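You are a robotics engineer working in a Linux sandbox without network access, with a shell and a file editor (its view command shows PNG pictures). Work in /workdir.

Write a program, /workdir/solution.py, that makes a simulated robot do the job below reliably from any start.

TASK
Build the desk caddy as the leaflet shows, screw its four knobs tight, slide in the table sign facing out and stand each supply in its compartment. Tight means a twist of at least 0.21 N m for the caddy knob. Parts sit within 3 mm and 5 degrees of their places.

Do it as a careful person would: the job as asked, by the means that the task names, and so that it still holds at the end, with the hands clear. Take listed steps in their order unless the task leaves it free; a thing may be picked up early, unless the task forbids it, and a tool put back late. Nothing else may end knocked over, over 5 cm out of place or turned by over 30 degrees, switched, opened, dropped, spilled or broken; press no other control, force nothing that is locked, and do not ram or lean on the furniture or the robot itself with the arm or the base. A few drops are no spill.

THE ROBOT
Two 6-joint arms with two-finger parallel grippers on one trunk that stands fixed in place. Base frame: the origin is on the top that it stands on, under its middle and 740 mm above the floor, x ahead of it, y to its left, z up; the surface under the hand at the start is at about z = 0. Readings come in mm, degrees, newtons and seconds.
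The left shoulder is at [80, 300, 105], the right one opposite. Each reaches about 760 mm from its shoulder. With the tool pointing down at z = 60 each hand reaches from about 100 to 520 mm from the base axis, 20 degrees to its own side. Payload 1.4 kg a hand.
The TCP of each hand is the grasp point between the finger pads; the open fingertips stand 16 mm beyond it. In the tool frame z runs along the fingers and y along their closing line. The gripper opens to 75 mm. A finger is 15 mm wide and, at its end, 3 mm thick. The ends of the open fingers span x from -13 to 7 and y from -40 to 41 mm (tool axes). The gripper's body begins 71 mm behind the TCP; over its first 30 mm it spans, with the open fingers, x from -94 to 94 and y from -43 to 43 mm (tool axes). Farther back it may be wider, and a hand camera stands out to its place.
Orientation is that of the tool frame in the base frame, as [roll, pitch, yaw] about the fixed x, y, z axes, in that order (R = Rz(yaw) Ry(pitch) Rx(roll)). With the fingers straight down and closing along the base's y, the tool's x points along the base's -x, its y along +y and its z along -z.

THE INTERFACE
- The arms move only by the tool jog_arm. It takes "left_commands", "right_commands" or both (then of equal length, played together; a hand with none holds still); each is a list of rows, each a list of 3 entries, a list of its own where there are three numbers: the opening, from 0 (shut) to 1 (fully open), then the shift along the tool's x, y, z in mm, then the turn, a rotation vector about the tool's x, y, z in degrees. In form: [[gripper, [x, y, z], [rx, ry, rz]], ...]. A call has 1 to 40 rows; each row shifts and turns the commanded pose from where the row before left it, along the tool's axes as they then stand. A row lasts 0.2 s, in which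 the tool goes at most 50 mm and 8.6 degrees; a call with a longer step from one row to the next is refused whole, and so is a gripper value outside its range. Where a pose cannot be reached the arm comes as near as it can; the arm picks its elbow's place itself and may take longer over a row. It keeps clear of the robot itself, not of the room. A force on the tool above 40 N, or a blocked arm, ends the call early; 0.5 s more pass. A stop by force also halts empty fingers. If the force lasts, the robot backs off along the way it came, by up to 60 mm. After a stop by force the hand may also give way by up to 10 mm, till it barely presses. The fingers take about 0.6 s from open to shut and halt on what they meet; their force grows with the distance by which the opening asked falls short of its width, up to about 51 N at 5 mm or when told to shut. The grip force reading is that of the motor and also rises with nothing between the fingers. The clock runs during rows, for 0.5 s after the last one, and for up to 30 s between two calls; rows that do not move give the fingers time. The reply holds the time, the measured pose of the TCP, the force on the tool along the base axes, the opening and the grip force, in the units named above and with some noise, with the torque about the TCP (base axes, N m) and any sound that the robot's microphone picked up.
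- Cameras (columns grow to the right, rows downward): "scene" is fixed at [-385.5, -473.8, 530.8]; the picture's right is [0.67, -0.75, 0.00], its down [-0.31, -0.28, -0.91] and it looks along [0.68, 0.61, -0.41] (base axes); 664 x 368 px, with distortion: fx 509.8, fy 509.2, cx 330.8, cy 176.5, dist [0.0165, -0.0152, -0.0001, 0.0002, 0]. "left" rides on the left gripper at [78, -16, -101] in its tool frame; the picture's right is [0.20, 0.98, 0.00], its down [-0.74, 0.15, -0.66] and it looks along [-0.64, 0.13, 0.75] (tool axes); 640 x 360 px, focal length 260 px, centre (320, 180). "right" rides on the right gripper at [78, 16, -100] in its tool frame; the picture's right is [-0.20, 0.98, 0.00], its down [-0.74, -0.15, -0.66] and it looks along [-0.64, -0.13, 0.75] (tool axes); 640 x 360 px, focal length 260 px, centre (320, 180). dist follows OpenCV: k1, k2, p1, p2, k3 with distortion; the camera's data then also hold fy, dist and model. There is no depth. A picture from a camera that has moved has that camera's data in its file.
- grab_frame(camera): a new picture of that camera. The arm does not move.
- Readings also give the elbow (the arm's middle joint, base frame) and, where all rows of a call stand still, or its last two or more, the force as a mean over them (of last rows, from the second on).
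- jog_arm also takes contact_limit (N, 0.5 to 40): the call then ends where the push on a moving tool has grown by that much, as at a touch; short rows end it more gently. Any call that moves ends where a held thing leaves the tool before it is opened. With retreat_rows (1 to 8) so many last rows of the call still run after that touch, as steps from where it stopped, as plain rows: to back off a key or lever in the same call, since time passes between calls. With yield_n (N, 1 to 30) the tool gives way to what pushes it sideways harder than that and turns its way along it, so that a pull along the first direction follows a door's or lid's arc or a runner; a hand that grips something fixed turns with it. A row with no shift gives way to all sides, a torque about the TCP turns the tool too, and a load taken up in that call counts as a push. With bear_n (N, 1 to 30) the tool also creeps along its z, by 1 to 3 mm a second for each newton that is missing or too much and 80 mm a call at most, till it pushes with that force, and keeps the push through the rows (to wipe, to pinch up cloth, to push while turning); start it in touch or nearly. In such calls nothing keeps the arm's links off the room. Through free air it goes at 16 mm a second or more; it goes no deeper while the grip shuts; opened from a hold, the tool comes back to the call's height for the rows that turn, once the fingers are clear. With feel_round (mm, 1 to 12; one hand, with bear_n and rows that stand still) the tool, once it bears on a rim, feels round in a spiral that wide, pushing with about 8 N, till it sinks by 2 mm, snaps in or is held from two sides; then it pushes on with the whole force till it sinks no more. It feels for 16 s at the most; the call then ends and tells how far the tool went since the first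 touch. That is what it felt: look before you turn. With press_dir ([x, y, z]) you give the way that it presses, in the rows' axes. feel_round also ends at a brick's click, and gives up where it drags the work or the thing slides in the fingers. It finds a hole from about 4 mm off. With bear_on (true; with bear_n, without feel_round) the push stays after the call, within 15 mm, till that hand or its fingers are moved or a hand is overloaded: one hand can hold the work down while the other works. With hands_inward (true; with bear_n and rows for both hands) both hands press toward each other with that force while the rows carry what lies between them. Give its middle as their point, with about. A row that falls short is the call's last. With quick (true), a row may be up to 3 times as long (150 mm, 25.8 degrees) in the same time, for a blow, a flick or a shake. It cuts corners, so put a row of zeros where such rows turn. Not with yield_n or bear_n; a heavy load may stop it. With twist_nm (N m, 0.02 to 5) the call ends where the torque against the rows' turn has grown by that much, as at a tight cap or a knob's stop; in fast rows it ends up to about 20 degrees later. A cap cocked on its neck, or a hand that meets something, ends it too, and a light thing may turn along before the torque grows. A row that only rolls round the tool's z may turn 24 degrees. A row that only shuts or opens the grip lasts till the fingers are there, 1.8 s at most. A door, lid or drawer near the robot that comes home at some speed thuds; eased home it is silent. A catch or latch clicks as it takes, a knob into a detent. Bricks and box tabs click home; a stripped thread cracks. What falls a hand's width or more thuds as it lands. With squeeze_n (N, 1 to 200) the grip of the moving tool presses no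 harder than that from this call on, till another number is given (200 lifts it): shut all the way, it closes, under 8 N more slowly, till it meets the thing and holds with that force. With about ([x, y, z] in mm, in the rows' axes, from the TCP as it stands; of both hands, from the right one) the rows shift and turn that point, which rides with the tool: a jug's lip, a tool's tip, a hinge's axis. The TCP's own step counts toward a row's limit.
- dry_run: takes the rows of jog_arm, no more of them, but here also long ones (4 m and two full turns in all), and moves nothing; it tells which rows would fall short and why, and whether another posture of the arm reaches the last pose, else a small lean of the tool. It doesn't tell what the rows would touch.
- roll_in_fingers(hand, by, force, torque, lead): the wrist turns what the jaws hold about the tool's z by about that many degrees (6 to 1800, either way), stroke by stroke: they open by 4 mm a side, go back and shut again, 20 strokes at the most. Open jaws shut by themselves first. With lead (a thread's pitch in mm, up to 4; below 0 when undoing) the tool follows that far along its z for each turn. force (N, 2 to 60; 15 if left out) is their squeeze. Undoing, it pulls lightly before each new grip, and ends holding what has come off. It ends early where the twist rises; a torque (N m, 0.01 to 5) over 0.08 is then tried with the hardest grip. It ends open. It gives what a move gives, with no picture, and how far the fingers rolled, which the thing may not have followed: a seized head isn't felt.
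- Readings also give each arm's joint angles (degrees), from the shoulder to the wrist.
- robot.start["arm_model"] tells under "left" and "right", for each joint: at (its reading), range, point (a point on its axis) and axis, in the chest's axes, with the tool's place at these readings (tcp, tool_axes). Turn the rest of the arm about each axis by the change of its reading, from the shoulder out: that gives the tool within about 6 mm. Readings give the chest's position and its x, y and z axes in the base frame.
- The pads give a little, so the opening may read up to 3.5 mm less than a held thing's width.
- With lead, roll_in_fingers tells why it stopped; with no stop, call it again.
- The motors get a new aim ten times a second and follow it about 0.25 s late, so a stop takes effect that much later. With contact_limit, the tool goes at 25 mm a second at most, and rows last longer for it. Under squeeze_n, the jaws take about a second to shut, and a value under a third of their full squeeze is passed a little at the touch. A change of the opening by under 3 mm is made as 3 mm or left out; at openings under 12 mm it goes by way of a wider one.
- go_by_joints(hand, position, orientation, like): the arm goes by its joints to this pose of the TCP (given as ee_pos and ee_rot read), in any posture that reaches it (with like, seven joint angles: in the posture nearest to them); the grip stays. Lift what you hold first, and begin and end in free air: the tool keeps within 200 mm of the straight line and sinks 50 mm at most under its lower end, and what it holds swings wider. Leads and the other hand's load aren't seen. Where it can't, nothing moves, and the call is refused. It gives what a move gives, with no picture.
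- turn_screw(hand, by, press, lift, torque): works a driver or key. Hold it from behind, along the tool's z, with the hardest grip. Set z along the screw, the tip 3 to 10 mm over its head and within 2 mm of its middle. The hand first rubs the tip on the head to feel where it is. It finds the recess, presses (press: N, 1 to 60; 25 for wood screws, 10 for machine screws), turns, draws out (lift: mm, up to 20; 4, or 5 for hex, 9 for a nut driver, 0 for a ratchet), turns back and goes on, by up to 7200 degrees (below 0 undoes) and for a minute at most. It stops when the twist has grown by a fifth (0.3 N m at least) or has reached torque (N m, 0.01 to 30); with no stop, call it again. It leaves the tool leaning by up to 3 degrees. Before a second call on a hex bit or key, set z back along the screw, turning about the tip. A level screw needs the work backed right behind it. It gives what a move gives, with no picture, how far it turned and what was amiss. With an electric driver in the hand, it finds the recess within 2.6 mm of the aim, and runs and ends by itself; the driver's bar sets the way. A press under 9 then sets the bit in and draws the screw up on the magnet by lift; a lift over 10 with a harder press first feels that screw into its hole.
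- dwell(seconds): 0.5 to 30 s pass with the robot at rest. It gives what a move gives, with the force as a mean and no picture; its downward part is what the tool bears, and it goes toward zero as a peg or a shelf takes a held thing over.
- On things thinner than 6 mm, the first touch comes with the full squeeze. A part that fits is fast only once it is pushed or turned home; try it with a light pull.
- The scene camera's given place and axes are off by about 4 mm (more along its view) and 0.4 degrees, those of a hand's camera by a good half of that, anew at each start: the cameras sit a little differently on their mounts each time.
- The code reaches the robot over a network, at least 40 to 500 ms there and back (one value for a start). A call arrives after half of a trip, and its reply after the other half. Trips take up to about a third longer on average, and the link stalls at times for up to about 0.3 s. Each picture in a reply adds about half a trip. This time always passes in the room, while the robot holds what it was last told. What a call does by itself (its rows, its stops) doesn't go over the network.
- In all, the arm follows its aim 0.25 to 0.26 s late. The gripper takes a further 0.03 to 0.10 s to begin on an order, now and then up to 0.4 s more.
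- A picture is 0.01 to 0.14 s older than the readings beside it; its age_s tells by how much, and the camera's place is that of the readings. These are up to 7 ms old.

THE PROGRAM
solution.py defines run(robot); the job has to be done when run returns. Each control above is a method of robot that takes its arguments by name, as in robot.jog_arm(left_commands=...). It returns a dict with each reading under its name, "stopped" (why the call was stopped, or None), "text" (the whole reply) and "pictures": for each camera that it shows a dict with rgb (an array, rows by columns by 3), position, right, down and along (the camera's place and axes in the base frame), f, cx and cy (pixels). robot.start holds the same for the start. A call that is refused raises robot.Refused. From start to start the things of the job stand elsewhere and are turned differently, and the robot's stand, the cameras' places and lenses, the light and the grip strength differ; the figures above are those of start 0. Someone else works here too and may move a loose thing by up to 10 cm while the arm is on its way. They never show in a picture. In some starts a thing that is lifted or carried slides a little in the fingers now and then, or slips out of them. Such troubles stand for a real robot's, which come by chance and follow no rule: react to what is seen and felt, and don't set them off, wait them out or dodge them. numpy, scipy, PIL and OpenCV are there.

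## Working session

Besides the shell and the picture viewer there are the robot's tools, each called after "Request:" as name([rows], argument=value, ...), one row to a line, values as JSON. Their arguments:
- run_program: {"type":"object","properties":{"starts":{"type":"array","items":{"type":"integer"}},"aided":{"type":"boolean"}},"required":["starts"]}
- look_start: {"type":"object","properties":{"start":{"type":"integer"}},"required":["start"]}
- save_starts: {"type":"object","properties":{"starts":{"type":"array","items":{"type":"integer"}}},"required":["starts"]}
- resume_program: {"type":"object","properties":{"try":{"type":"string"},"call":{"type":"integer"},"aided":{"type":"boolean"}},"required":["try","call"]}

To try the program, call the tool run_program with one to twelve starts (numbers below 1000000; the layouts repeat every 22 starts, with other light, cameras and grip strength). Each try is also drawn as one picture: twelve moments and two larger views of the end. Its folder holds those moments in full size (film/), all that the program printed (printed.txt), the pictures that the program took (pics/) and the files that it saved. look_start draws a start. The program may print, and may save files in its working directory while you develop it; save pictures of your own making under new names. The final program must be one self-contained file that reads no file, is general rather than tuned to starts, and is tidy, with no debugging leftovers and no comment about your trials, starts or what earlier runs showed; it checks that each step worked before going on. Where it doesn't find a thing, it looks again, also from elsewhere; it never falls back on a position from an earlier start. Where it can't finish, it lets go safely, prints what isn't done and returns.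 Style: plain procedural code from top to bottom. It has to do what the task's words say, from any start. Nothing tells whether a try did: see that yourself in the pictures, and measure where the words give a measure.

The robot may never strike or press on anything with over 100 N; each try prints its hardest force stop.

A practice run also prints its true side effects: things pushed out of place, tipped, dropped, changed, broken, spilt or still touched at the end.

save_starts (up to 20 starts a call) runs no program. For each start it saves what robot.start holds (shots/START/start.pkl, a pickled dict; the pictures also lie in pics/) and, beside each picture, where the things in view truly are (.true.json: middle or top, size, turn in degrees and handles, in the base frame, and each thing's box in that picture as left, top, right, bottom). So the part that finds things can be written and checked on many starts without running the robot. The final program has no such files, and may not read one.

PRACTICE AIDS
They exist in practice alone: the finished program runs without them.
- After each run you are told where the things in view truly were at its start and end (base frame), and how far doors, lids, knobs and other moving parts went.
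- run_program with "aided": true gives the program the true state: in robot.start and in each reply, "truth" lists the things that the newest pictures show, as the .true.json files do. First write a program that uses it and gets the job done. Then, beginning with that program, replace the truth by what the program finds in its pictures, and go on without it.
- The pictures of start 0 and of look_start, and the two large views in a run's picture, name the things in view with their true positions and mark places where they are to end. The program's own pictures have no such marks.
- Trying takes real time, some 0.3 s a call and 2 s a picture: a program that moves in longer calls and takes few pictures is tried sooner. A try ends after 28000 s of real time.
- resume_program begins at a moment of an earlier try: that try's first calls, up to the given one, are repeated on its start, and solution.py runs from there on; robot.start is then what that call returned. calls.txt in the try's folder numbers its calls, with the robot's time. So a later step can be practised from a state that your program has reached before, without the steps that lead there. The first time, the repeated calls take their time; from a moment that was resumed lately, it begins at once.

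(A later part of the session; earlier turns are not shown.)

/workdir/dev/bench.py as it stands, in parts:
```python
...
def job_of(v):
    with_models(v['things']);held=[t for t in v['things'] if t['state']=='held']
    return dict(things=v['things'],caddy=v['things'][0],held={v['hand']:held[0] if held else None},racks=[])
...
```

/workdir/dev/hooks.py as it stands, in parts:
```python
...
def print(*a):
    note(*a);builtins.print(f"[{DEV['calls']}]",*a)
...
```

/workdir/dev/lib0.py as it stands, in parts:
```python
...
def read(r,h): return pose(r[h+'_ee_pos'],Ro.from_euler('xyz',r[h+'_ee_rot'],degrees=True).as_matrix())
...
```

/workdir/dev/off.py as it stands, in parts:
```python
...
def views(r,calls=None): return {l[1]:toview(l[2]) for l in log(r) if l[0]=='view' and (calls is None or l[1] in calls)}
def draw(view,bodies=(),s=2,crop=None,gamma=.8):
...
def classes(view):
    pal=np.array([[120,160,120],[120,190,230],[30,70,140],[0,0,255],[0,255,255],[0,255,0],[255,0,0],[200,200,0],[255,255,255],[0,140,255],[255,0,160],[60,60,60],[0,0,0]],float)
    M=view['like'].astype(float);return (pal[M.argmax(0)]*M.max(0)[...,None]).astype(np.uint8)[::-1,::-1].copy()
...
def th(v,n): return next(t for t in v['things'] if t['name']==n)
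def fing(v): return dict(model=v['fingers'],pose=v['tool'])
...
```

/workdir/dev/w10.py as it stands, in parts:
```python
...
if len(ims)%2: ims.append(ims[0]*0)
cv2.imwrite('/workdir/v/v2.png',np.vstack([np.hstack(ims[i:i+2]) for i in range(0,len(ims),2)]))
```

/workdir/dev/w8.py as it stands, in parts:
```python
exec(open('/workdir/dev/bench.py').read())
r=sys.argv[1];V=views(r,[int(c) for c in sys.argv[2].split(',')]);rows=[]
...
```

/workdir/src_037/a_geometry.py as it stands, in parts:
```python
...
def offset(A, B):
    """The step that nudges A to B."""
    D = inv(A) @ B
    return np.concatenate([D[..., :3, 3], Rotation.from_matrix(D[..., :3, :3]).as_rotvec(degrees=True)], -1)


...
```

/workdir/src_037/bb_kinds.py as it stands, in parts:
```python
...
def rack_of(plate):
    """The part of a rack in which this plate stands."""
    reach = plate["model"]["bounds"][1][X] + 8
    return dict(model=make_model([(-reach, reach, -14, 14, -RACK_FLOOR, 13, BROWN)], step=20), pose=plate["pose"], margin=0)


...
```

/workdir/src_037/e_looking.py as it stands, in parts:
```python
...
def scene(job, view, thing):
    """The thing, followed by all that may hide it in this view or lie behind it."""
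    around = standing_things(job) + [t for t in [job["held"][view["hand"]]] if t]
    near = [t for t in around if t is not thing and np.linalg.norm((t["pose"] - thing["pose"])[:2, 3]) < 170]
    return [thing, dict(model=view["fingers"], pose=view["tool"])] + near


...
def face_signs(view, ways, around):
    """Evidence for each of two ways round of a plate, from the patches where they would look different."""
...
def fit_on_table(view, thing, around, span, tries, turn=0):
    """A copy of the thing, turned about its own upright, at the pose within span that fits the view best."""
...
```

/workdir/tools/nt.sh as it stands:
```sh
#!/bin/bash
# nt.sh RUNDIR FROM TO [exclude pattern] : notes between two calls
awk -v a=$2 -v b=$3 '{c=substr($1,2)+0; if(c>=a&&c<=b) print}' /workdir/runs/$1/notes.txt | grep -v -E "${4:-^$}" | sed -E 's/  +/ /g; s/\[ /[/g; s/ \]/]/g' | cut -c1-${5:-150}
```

```bash
cd /workdir && tools/nt.sh 037_start227 375 470 "signs|lag|settle|locate|in hand" 130; tools/nt.sh 037_start227 395 420 "signs|lag|settle|corners|line up" 130 | head -20
```

```text
[375 652s] line up miss [0.4 -0.66 0.46 -0.09 0.09 0.13]
[376 655s] corners -1.89 [-0.37 0.15] [-6.13 1.86] [2.6, 0.0, 3.4]
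[377 658s] corners 0.02 [-0.17 -0.43] [-7.48 -6.09] [-2.1, -3.8, -4.5]
[378 660s] corners -0.29 [-0.86 -0.74] [-9.88 -9.43] [1.4, -1.0, 1.3]
[379 661s] lower 44.67 [-0.67 -0.49 44.34 0.22 0.27 -0.07] [2.0, -1.2, 2.1]
[380 663s] lower 35.73 [-0.77 -0.6 35.82 0.21 0.18 -0.07] [1.6, -0.2, 1.5]
[381 664s] lower 26.8 [-1.16 -0.49 26.32 0.2 0.18 -0.07] [1.1, -0.7, 1.4]
[382 666s] lower 17.87 [-1.44 -0.28 18.22 0.2 0.18 -0.07] [0.9, 0.1, 1.5]
[383 668s] lower 8.93 [-1.6 -0.1 9.87 0.39 0.27 -0.14] [1.8, -1.0, 1.5]
[384 670s] lower -3.0 [-1.87 0.16 -0.33 0.3 0.28 -0.2] [1.4, 1.5, 4.8]
[388 674s] seated red wall 0.93 0.99 [-0.28 -0.02 -0.63 0.39 0.1 -0.33]
[388 674s] CHECKPOINT before yellow wall
[388 674s] direct yellow wall 0.78
[388 674s] choice build right yellow wall 0.78 20.0 [54. -0.] 90.0
[392 678s] reach miss [3.85 1.13 -37.28 1.24 0.3 0.82]
[394 682s] reach miss [4.23 1.38 1.36 0.1 -0.05 -0.12]
[396 684s] reach miss [-0.69 -1.23 -1.99 0.11 -0.05 0.16]
[398 687s] at grasp [1.35 0.55 -0.32 0.29 0.78 0.03]
[399 690s] width 8.1 8.8
[405 698s] CHECKPOINT over the seat yellow wall
[408 702s] line up miss [0.25 -3.31 -1.99 -0.22 0.36 -0.2]
[410 705s] line up miss [-0.55 0.12 -1.03 -0.35 0.19 -0.01]
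[411 708s] corners -1.52 [0.26 -0.08] [-4.78 2.95] [2.7, 1.1, 1.4]
[412 711s] corners 3.88 [0.04 -0.32] [-3.72 -4.03] [2.7, 0.1, 3.6]
[413 713s] corners 3.98 [0.41 -0.21] [-2.3 -3.94] [2.7, 0.1, 6.7]
[414 715s] lower 74.6 [-1.63 -0.4 75.16 0.04 0.15 0.12] [-1.8, -2.1, -2.7]
[416 717s] line up miss [-1.44 0.45 1.78 0.21 -0.06 0.02]
[418 720s] line up miss [-0.25 -0.21 0.58 0.17 0.11 0.21]
[419 723s] corners -1.77 [0.84 1.07] [-4.3 3.68] [2.2, 1.2, 3.3]
[420 726s] corners 3.15 [0.85 0.33] [-5.91 -5.78] [-2.5, -0.7, -3.4]
[421 728s] corners 0.88 [2.17 2.2] [-8.38 -8.39] [-0.6, 2.1, 1.4]
[422 729s] lower 44.67 [1.54 2.88 51. 0.71 -0.41 0.18] [-0.2, 2.7, 7.9]
[423 732s] jiggle [1.87 2.99 51.37 0.97 -0.73 0.48]
[424 735s] jiggle [1.85 2.84 51.27 0.97 -0.73 0.28]
[425 738s] jiggle [1.65 3.26 51.47 1.15 -0.94 0.44]
[426 740s] lower 74.6 [-1.74 -0.5 73.41 0.34 0.1 0.26] [-1.4, -1.1, -3.9]
[428 743s] line up miss [-0.11 -0.06 1. -0.23 -0.19 0.07]
[429 746s] corners -1.57 [0.61 0.65] [-5.13 2.7] [1.9, 1.1, 1.2]
[430 748s] corners 3.26 [0.61 0.54] [-4.59 -4.99] [3.1, -0.6, 2.2]
[431 750s] corners 1.23 [0.82 0.75] [-8.53 -8.75] [3.1, 0.8, 1.1]
[432 752s] lower 44.67 [2.61 2.67 51.69 0.71 -0.86 0.1] [3.1, 0.5, 8.0]
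[433 755s] jiggle [2.68 2.67 52.03 0.79 -1.16 0.14]
[434 757s] jiggle [2.8 2.84 51.93 0.78 -1.16 0.44]
[435 760s] jiggle [3.64 2.3 51.89 0.59 -1.06 0.67]
[436 763s] lower 74.6 [-0.98 0.34 74.08 0.07 0.07 0.38] [-1.5, -0.5, -2.6]
[438 765s] line up miss [-1.33 -0.04 0.09 0.02 0.06 -0.15]
[440 768s] line up miss [0.15 0.69 1.46 -0.17 -0.05 0.09]
[441 771s] corners -2.12 [0.88 0.52] [-5.04 3.1] [1.6, 1.6, 2.5]
[442 774s] corners 2.76 [1.35 1.48] [-6.69 -6.73] [-2.5, -0.8, -4.4]
[443 775s] corners -0.18 [1.42 1.48] [-8.3 -7.81] [-0.1, 1.5, 2.7]
[444 777s] lower 44.67 [1.38 1.47 51.09 0.73 -0.61 0.1] [2.1, 1.8, 8.0]
[445 780s] jiggle [1.75 1.85 51.23 1.18 -0.84 0.46]
[446 782s] jiggle [2.06 1.79 51.28 1.17 -0.95 0.67]
[447 785s] jiggle [2.23 1.63 51.46 1.07 -1.14 0.73]
[448 788s] lower 74.6 [-0.31 -1.17 72.61 0.08 0.01 0.38] [-2.6, -1.5, -2.8]
[450 790s] line up miss [1.27 -0.55 -0.21 -0.11 -0.07 -0.03]
[452 793s] line up miss [1.24 -0.67 0.77 0. 0.27 0.15]
[454 795s] line up miss [0.02 0. 1.13 -0.07 0.06 0.16]
[455 799s] corners -2.29 [-1.12 -1.05] [-6.31 1.78] [2.8, 1.1, 1.0]
[456 801s] corners 4.31 [0.33 0.36] [-4.37 -4.55] [2.0, 0.2, 2.7]
[457 803s] corners 0.82 [0.92 1.11] [-8.52 -8.67] [2.8, 0.5, 1.1]
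[458 805s] lower 44.67 [2.37 1.82 52.1 1.06 -0.91 -0.05] [1.5, 0.5, 9.1]
[459 808s] jiggle [2.45 1.77 52.29 1.04 -1.11 0.15]
[460 810s] jiggle [2.9 1.42 52.41 1.03 -1.12 0.45]
[461 813s] jiggle [2.55 1.83 52.44 1.03 -1.22 0.35]
[462 816s] lower 74.6 [-0.71 -0.62 73.42 0.34 0.12 -0.01] [-2.5, -1.1, -3.6]
[464 818s] line up miss [-2.01 0.15 0.24 0.16 0.03 -0.18]
[466 820s] line up miss [-1. 0.56 0.96 0.28 0.36 -0.11]
[467 824s] corners -1.78 [1.06 0.87] [-5.22 3.19] [0.9, -0.5, 0.7]
[468 826s] corners 3.6 [0.91 0.39] [-6.71 -6.5] [-3.3, 0.1, -2.6]
[469 828s] corners 1.43 [0.67 0.59] [-8.91 -8.68] [-0.6, 2.0, 2.5]
[470 830s] lower 44.67 [-0.6 1.57 51.6 0.63 -0.35 0.12] [0.7, 2.8, 8.5]
[396 684s] locate yellow wall 0.84 0.92 [0.06 -0.12 -0.31 -0.17 -0.1 -0.06]
[396 684s] reach miss [-0.69 -1.23 -1.99 0.11 -0.05 0.16]
[398 687s] locate yellow wall 0.78 0.81 [1.26 -0.11 -0.43 0.35 -0.55 0.17]
[398 687s] at grasp [1.35 0.55 -0.32 0.29 0.78 0.03]
[399 690s] width 8.1 8.8
[402 693s] in hand yellow wall 0.0 0.57 [13.08 0.18 -8.45 0.14 -0.74 -0.07] [13.08 0.18 -8.45 0.14 -0.74 -0.07]
[405 698s] locate caddy 0.85 0.88 [0.93 1.8 -1.58 0.12 0.38 -0.01]
[405 698s] in hand yellow wall 0.49 0.54 [0.11 0.17 0.22 -0.05 -0.27 0.01] [0.11 0.34 0.22 0.09 -0.27 -0.06]
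[405 698s] CHECKPOINT over the seat yellow wall
[408 702s] locate caddy 0.86 0.88 [-0.54 -1.11 0.67 0.4 0.21 -0.04]
[408 702s] in hand yellow wall 0.6 0.57 [-0.26 0.38 0.59 0.2 -0.23 0.04] [-0.2 0.64 0.69 0.31 -0.37 -0.03]
[410 705s] locate caddy 0.83 0.86 [-0.43 0.29 0.26 0.07 0.1 -0.09]
[410 705s] in hand yellow wall 0.54 0.56 [0.96 -0.18 -0.18 -0.05 0.4 0.06] [0.96 0.16 0.04 0.09 0.13 -0.]
[414 715s] lower 74.6 [-1.63 -0.4 75.16 0.04 0.15 0.12] [-1.8, -2.1, -2.7]
[416 717s] locate caddy 0.81 0.87 [-0.02 0.41 0.2 -0.07 -0.01 0.17]
[416 717s] in hand yellow wall 0.44 0.45 [0.64 -0.2 -0.04 -0.09 -0.29 -0.09] [0.7 0.06 0.1 0.02 -0.43 -0.14]
[418 720s] locate caddy 0.79 0.89 [0.01 -0.04 0.08 -0.01 0.05 0.02]
[418 720s] in hand yellow wall 0.45 0.42 [0.55 -0.11 -0.03 -0.1 -0.12 -0.05] [0.66 0.07 0.07 -0.02 -0.39 -0.11]
```

```bash
cd /workdir && cat > dev/r3.py <<'E'
exec(open('/workdir/dev/bench.py').read())
# r3.py RUN calls : pictures with the held thing drawn as believed before the fit
r=sys.argv[1];V=views(r,[int(c) for c in sys.argv[2].split(',')]);ims=[]
for c,v in V.items():
    job=job_of(v);t=job['held'][v['hand']]
    for B in ([],[t,fing(v)]): im=draw(v,B,s=1);cv2.putText(im,f'{c}',(5,20),0,.6,(0,255,255),2);ims.append(im)
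cv2.imwrite('/workdir/v/v2.png',np.vstack([np.hstack(ims[i:i+2]) for i in range(0,len(ims),2)]))
E
python3 dev/r3.py 037_start227 402,405,418
```

```text
(no output)
```

View /workdir/v/v2.png

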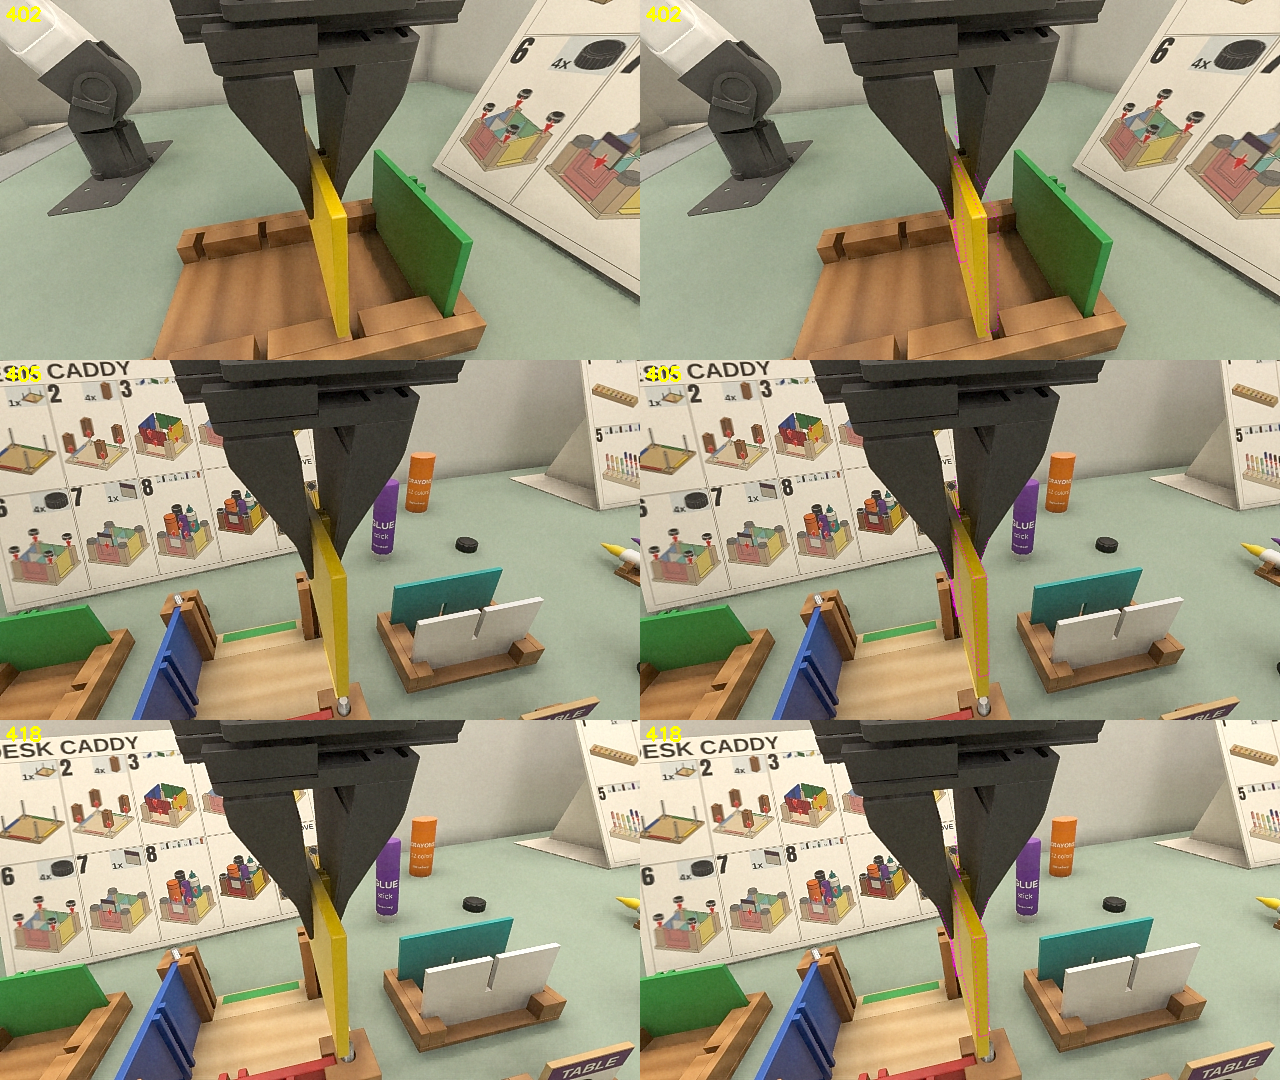

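```bash
cd /workdir && grep -B1 "locate yellow wall" runs/037_start227/notes.txt | grep -v "^--" | sed -E 's/  +/ /g' | cut -c1-110 | head -40; grep "found.*wall" runs/037*/notes.txt | sed -E 's/  +/ /g' | cut -c6-120 | grep -v "red wall"; python3 - <<'E'
exec(open('/workdir/dev/bench.py').read())
V=views('037_start227',[392,394,396,398]);ims=[]
for c,v in V.items():
    for im in (draw(v,[],s=2,crop=(330,200,80,160)),cv2.resize(classes(v)[40:360,250:410],None,fx=2,fy=2,interpolation=0)): ims.append(im)
cv2.imwrite('/workdir/v/v2.png',np.hstack(ims[:6]))
E
```

```text
[140 219s] signs [ 0. -0.23] [0. 0.]
[140 219s] locate yellow wall 0.82 0.88 [-2.11 -2.02 3.02 0.36 -1.09 1.73]
[140 219s] signs [ 0. -0.28] [ 0. -0.23]
[140 219s] locate yellow wall 0.84 0.94 [ 0.8 0.37 -7.34 -0.28 -1.14 0.17]
[140 219s] signs [ 0. -0.12] [ 0. -0.5]
[140 219s] locate yellow wall 0.67 0.63 [ 1.78 -4. -0.52 -3.14 -0.04 4.5 ]
[140 219s] signs [-0.12 0. ] [ 0. -0.62]
[140 219s] locate yellow wall 0.81 0.93 [-0.73 -0.45 -3.51 -0.02 -0.43 -4.2 ]
[140 219s] signs [ 0. -0.09] [-0.12 -0.62]
[140 219s] locate yellow wall 0.8 0.99 [-2.4 -1.04 -6.94 -0.25 -0.51 -0.44]
[140 219s] signs [-0.25 0. ] [-0.12 -0.71]
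[140 219s] locate yellow wall 0.66 0.85 [ 5.99 -4.79 -2.33 0.58 -0.73 -2.44]
[140 219s] signs [-1.49 0. ] [0. 0.]
[140 219s] locate yellow wall 0.27 0.39 [ 10.71 1.67 -4.61 0.98 -0.53 170.08]
[140 219s] signs [-1.07 0. ] [0. 0.]
[140 219s] locate yellow wall 0.56 0.85 [ -31.06 -8.65 -10.11 -0.13 0.57 -168.62]
[140 219s] signs [-0.08 0. ] [ 0. -1.07]
[140 219s] locate yellow wall 0.81 0.93 [ 1.78 0.12 -3.71 0.02 -0.4 0.8 ]
[140 219s] signs [ 0. -0.09] [-0.08 -1.07]
[140 219s] locate yellow wall 0.81 0.99 [-0.99 -0.63 -6.94 -0.28 -0.55 -0.39]
[140 219s] signs [-0.3 0. ] [-0.08 -1.16]
[140 219s] locate yellow wall 0.77 0.75 [ 1.71 -1.91 -5.03 -0.11 -0.8 -0.15]
[140 219s] signs [ 0. -0.01] [-0.38 -1.16]
[140 219s] locate yellow wall 0.86 0.95 [-1.05 -1.65 -0.14 -0.15 -0.27 -0.55]
[140 219s] signs [-0.08 0. ] [0. 0.]
[140 219s] locate yellow wall 0.27 0.16 [ 13.03 -1.09 -0.82 0.52 -0.49 168.37]
[140 219s] signs [-0.2 0. ] [0. 0.]
[140 219s] locate yellow wall 0.57 0.09 [ -0.4 -5.3 10.68 0.82 -0.09 137.67]
[140 219s] signs [ 0. -0.04] [0. 0.]
[140 219s] locate yellow wall 0.42 0.1 [ 3.53 -7.09 2.38 0.23 0.85 -36.11]
[140 219s] signs [ 0. -0.09] [0. 0.]
[140 219s] locate yellow wall 0.42 0.35 [-26.96 -2.61 0.32 0.84 -0.09 4.22]
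[140 219s] signs [-0.13 0. ] [0. 0.]
[140 219s] locate yellow wall 0.28 0.08 [-26.39 -32.92 3.14 -0.11 1.44 176.47]
[140 219s] signs [-1.23 0. ] [0. 0.]
[140 219s] locate yellow wall 0.25 0.4 [ 0.41 9.31 1.41 -0.49 0.3 -167.71]
[140 219s] signs [-1.06 0. ] [0. 0.]
[140 219s] locate yellow wall 0.73 0.87 [ -26.86 2.23 1.34 -0.95 4.88 -168.46]
[140 219s] signs [-0.2 0. ] [ 0. -1.06]
[140 219s] locate yellow wall 0.64 0.87 [10.67 1.03 -3.35 -0. 0.29 1.24]
037_start221/notes.txt:[140 200s] found yellow wall 0.74 [290.48 10.89 5. ] -90.24 [-0.14 -1.09]
037_start221/notes.txt:[140 200s] found green wall 0.76 [334.77 12.15 5. ] -88.98 [ 0. -1.9]
037_start221/notes.txt:[140 200s] found blue wall 0.79 [248.01 9.67 5. ] -88.93 [-0.79 -1.13]
037_start225/notes.txt:[144 196s] found yellow wall 0.89 [279.36 203.6 5. ] -90.24 [-1.24 -1.75]
037_start225/notes.txt:[144 196s] found green wall 0.93 [323.3 201.73 5. ] -90.47 [-0. -0.41]
037_start225/notes.txt:[144 196s] found blue wall 0.57 [235.25 202.65 5. ] -90.08 [ 0. -2.33]
037_start227/notes.txt:[140 219s] found yellow wall 0.79 [293.45 64.09 5. ] 91.09 [-0.38 -1.17]
037_start227/notes.txt:[140 219s] found green wall 0.88 [338.12 65.09 5. ] -88.55 [ 0. -2.26]
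037_start227/notes.txt:[140 219s] found blue wall 0.72 [250.12 62.14 5. ] -88.58 [ 0. -1.23]
037_start229/notes.txt:[147 202s] found yellow wall 0.91 [274.8 709.86 5. ] -88.89 [-0.02 -1.16]
037_start229/notes.txt:[147 202s] found green wall 0.69 [320.64 711.75 5. ] -87.71 [-0.02 -1.77]
037_start229/notes.txt:[147 202s] found blue wall 0.65 [231.1 708.92 5. ] -88.9 [ 0. -3.03]
037_start237/notes.txt:[144 221s] found yellow wall 0.86 [296.45 201.53 5. ] -91.55 [-0.16 -0.56]
037_start237/notes.txt:[144 221s] found green wall 0.86 [339.44 200.93 5. ] -91.75 [ 0. -1.6]
037_start237/notes.txt:[144 221s] found blue wall 0.64 [251.79 202.96 5. ] -91.86 [ 0. -1.]
037_start238/notes.txt:[144 204s] found yellow wall 0.86 [238.83 653.88 5. ] -90.77 [-0.08 -2.41]
037_start238/notes.txt:[144 204s] found green wall 0.75 [282.55 653.47 5. ] -91.15 [ 0. -2.09]
037_start238/notes.txt:[144 204s] found blue wall 0.72 [192.72 656.74 5. ] -90.77 [-0.01 -1.89]
037_start239/notes.txt:[144 243s] found yellow wall 0.95 [293.5 407.04 5. ] -89.52 [-0.06 -0.71]
037_start239/notes.txt:[144 243s] found green wall 0.85 [336.91 407.3 5. ] -89.39 [ 0. -1.45]
037_start239/notes.txt:[144 243s] found blue wall 0.63 [250.01 406.27 5. ] -89.11 [-0.2 -2.09]
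037_start240/notes.txt:[141 192s] found yellow wall 0.91 [233.96 57.61 5. ] -89.89 [-0.18 -0.7 ]
037_start240/notes.txt:[141 192s] found green wall 0.88 [278.26 57.39 5. ] -89.34 [ 0. -1.29]
037_start240/notes.txt:[141 192s] found blue wall 0.77 [190.32 56.74 5. ] -89.07 [ 0. -3.08]
```

View /workdir/v/v2.png

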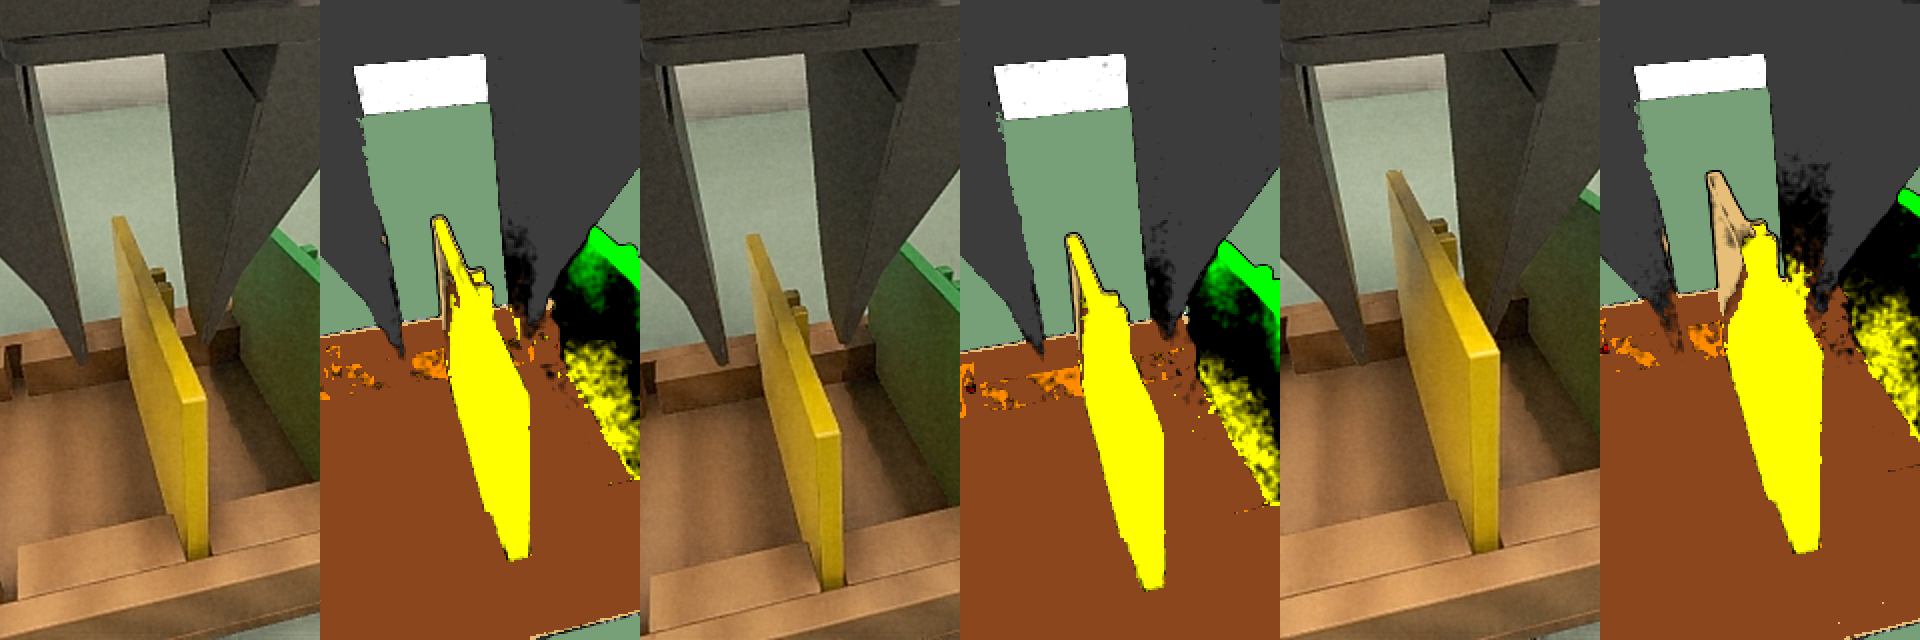

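```bash
cd /workdir && tools/nt.sh 037_start227 390 398 "lag|settle|reach" 130; cat > dev/r4.py <<'E'
exec(open('/workdir/dev/bench.py').read())
V=views('037_start227',[392,394,396,398]);ims=[]
for c,v in V.items():
    job=job_of(v);t=th(v,'yellow wall');around=scene(job,v,t)[1:]+[rack_of(t)]
    W=[fit_on_table(v,t,around,6,1,a) for a in (0,180)];print(c,face_signs(v,W,around),[(w['share'],w['match']) for w in W],offset(W[0]['pose'],W[1]['pose']))
    if c>392: ims+=[draw(v,[w],s=3,crop=(325,170,50,100)) for w in W]
cv2.imwrite('/workdir/v/v2.png',np.hstack(ims[:6]))
E
python3 dev/r4.py
```

```text
[391 678s] signs [-0.1 0.] [-0.38 -1.17]
[391 678s] locate yellow wall 0.76 0.95 [2.29 1.68 0.21 0.39 -0.55 0.97]
[394 682s] signs [0. -1.27] [-0.49 -1.17]
[394 682s] locate yellow wall 0.87 0.9 [0.1 0.23 0.38 0.17 0. 0.06]
[396 684s] signs [0. -0.1] [-0.49 -2.44]
[396 684s] locate yellow wall 0.84 0.92 [0.06 -0.12 -0.31 -0.17 -0.1 -0.06]
[398 687s] signs [0. -0.61] [-0.49 -2.54]
[398 687s] locate yellow wall 0.78 0.81 [1.26 -0.11 -0.43 0.35 -0.55 0.17]
[398 687s] at grasp [1.35 0.55 -0.32 0.29 0.78 0.03]
394 [2.08 0.81] [(np.float64(0.8699186991869918), np.float64(0.7824368153221551)), (np.float64(1.0), np.float64(0.9076053342957427))] [   1.17   -0.16   -0.65    1.15    0.09 -179.93]
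396 [1.75 1.65] [(np.float64(0.8387096774193549), np.float64(0.772934372360642)), (np.float64(0.9782608695652174), np.float64(0.9128938788287327))] [   0.12    0.08   -0.23   -0.02    0.26 -179.98]
398 [1.94 1.33] [(np.float64(0.7833333333333333), np.float64(0.6359327600758459)), (np.float64(0.9560439560439561), np.float64(0.7842030477067969))] [ -0.49   0.07   0.54  -0.05   0.16 179.97]
```

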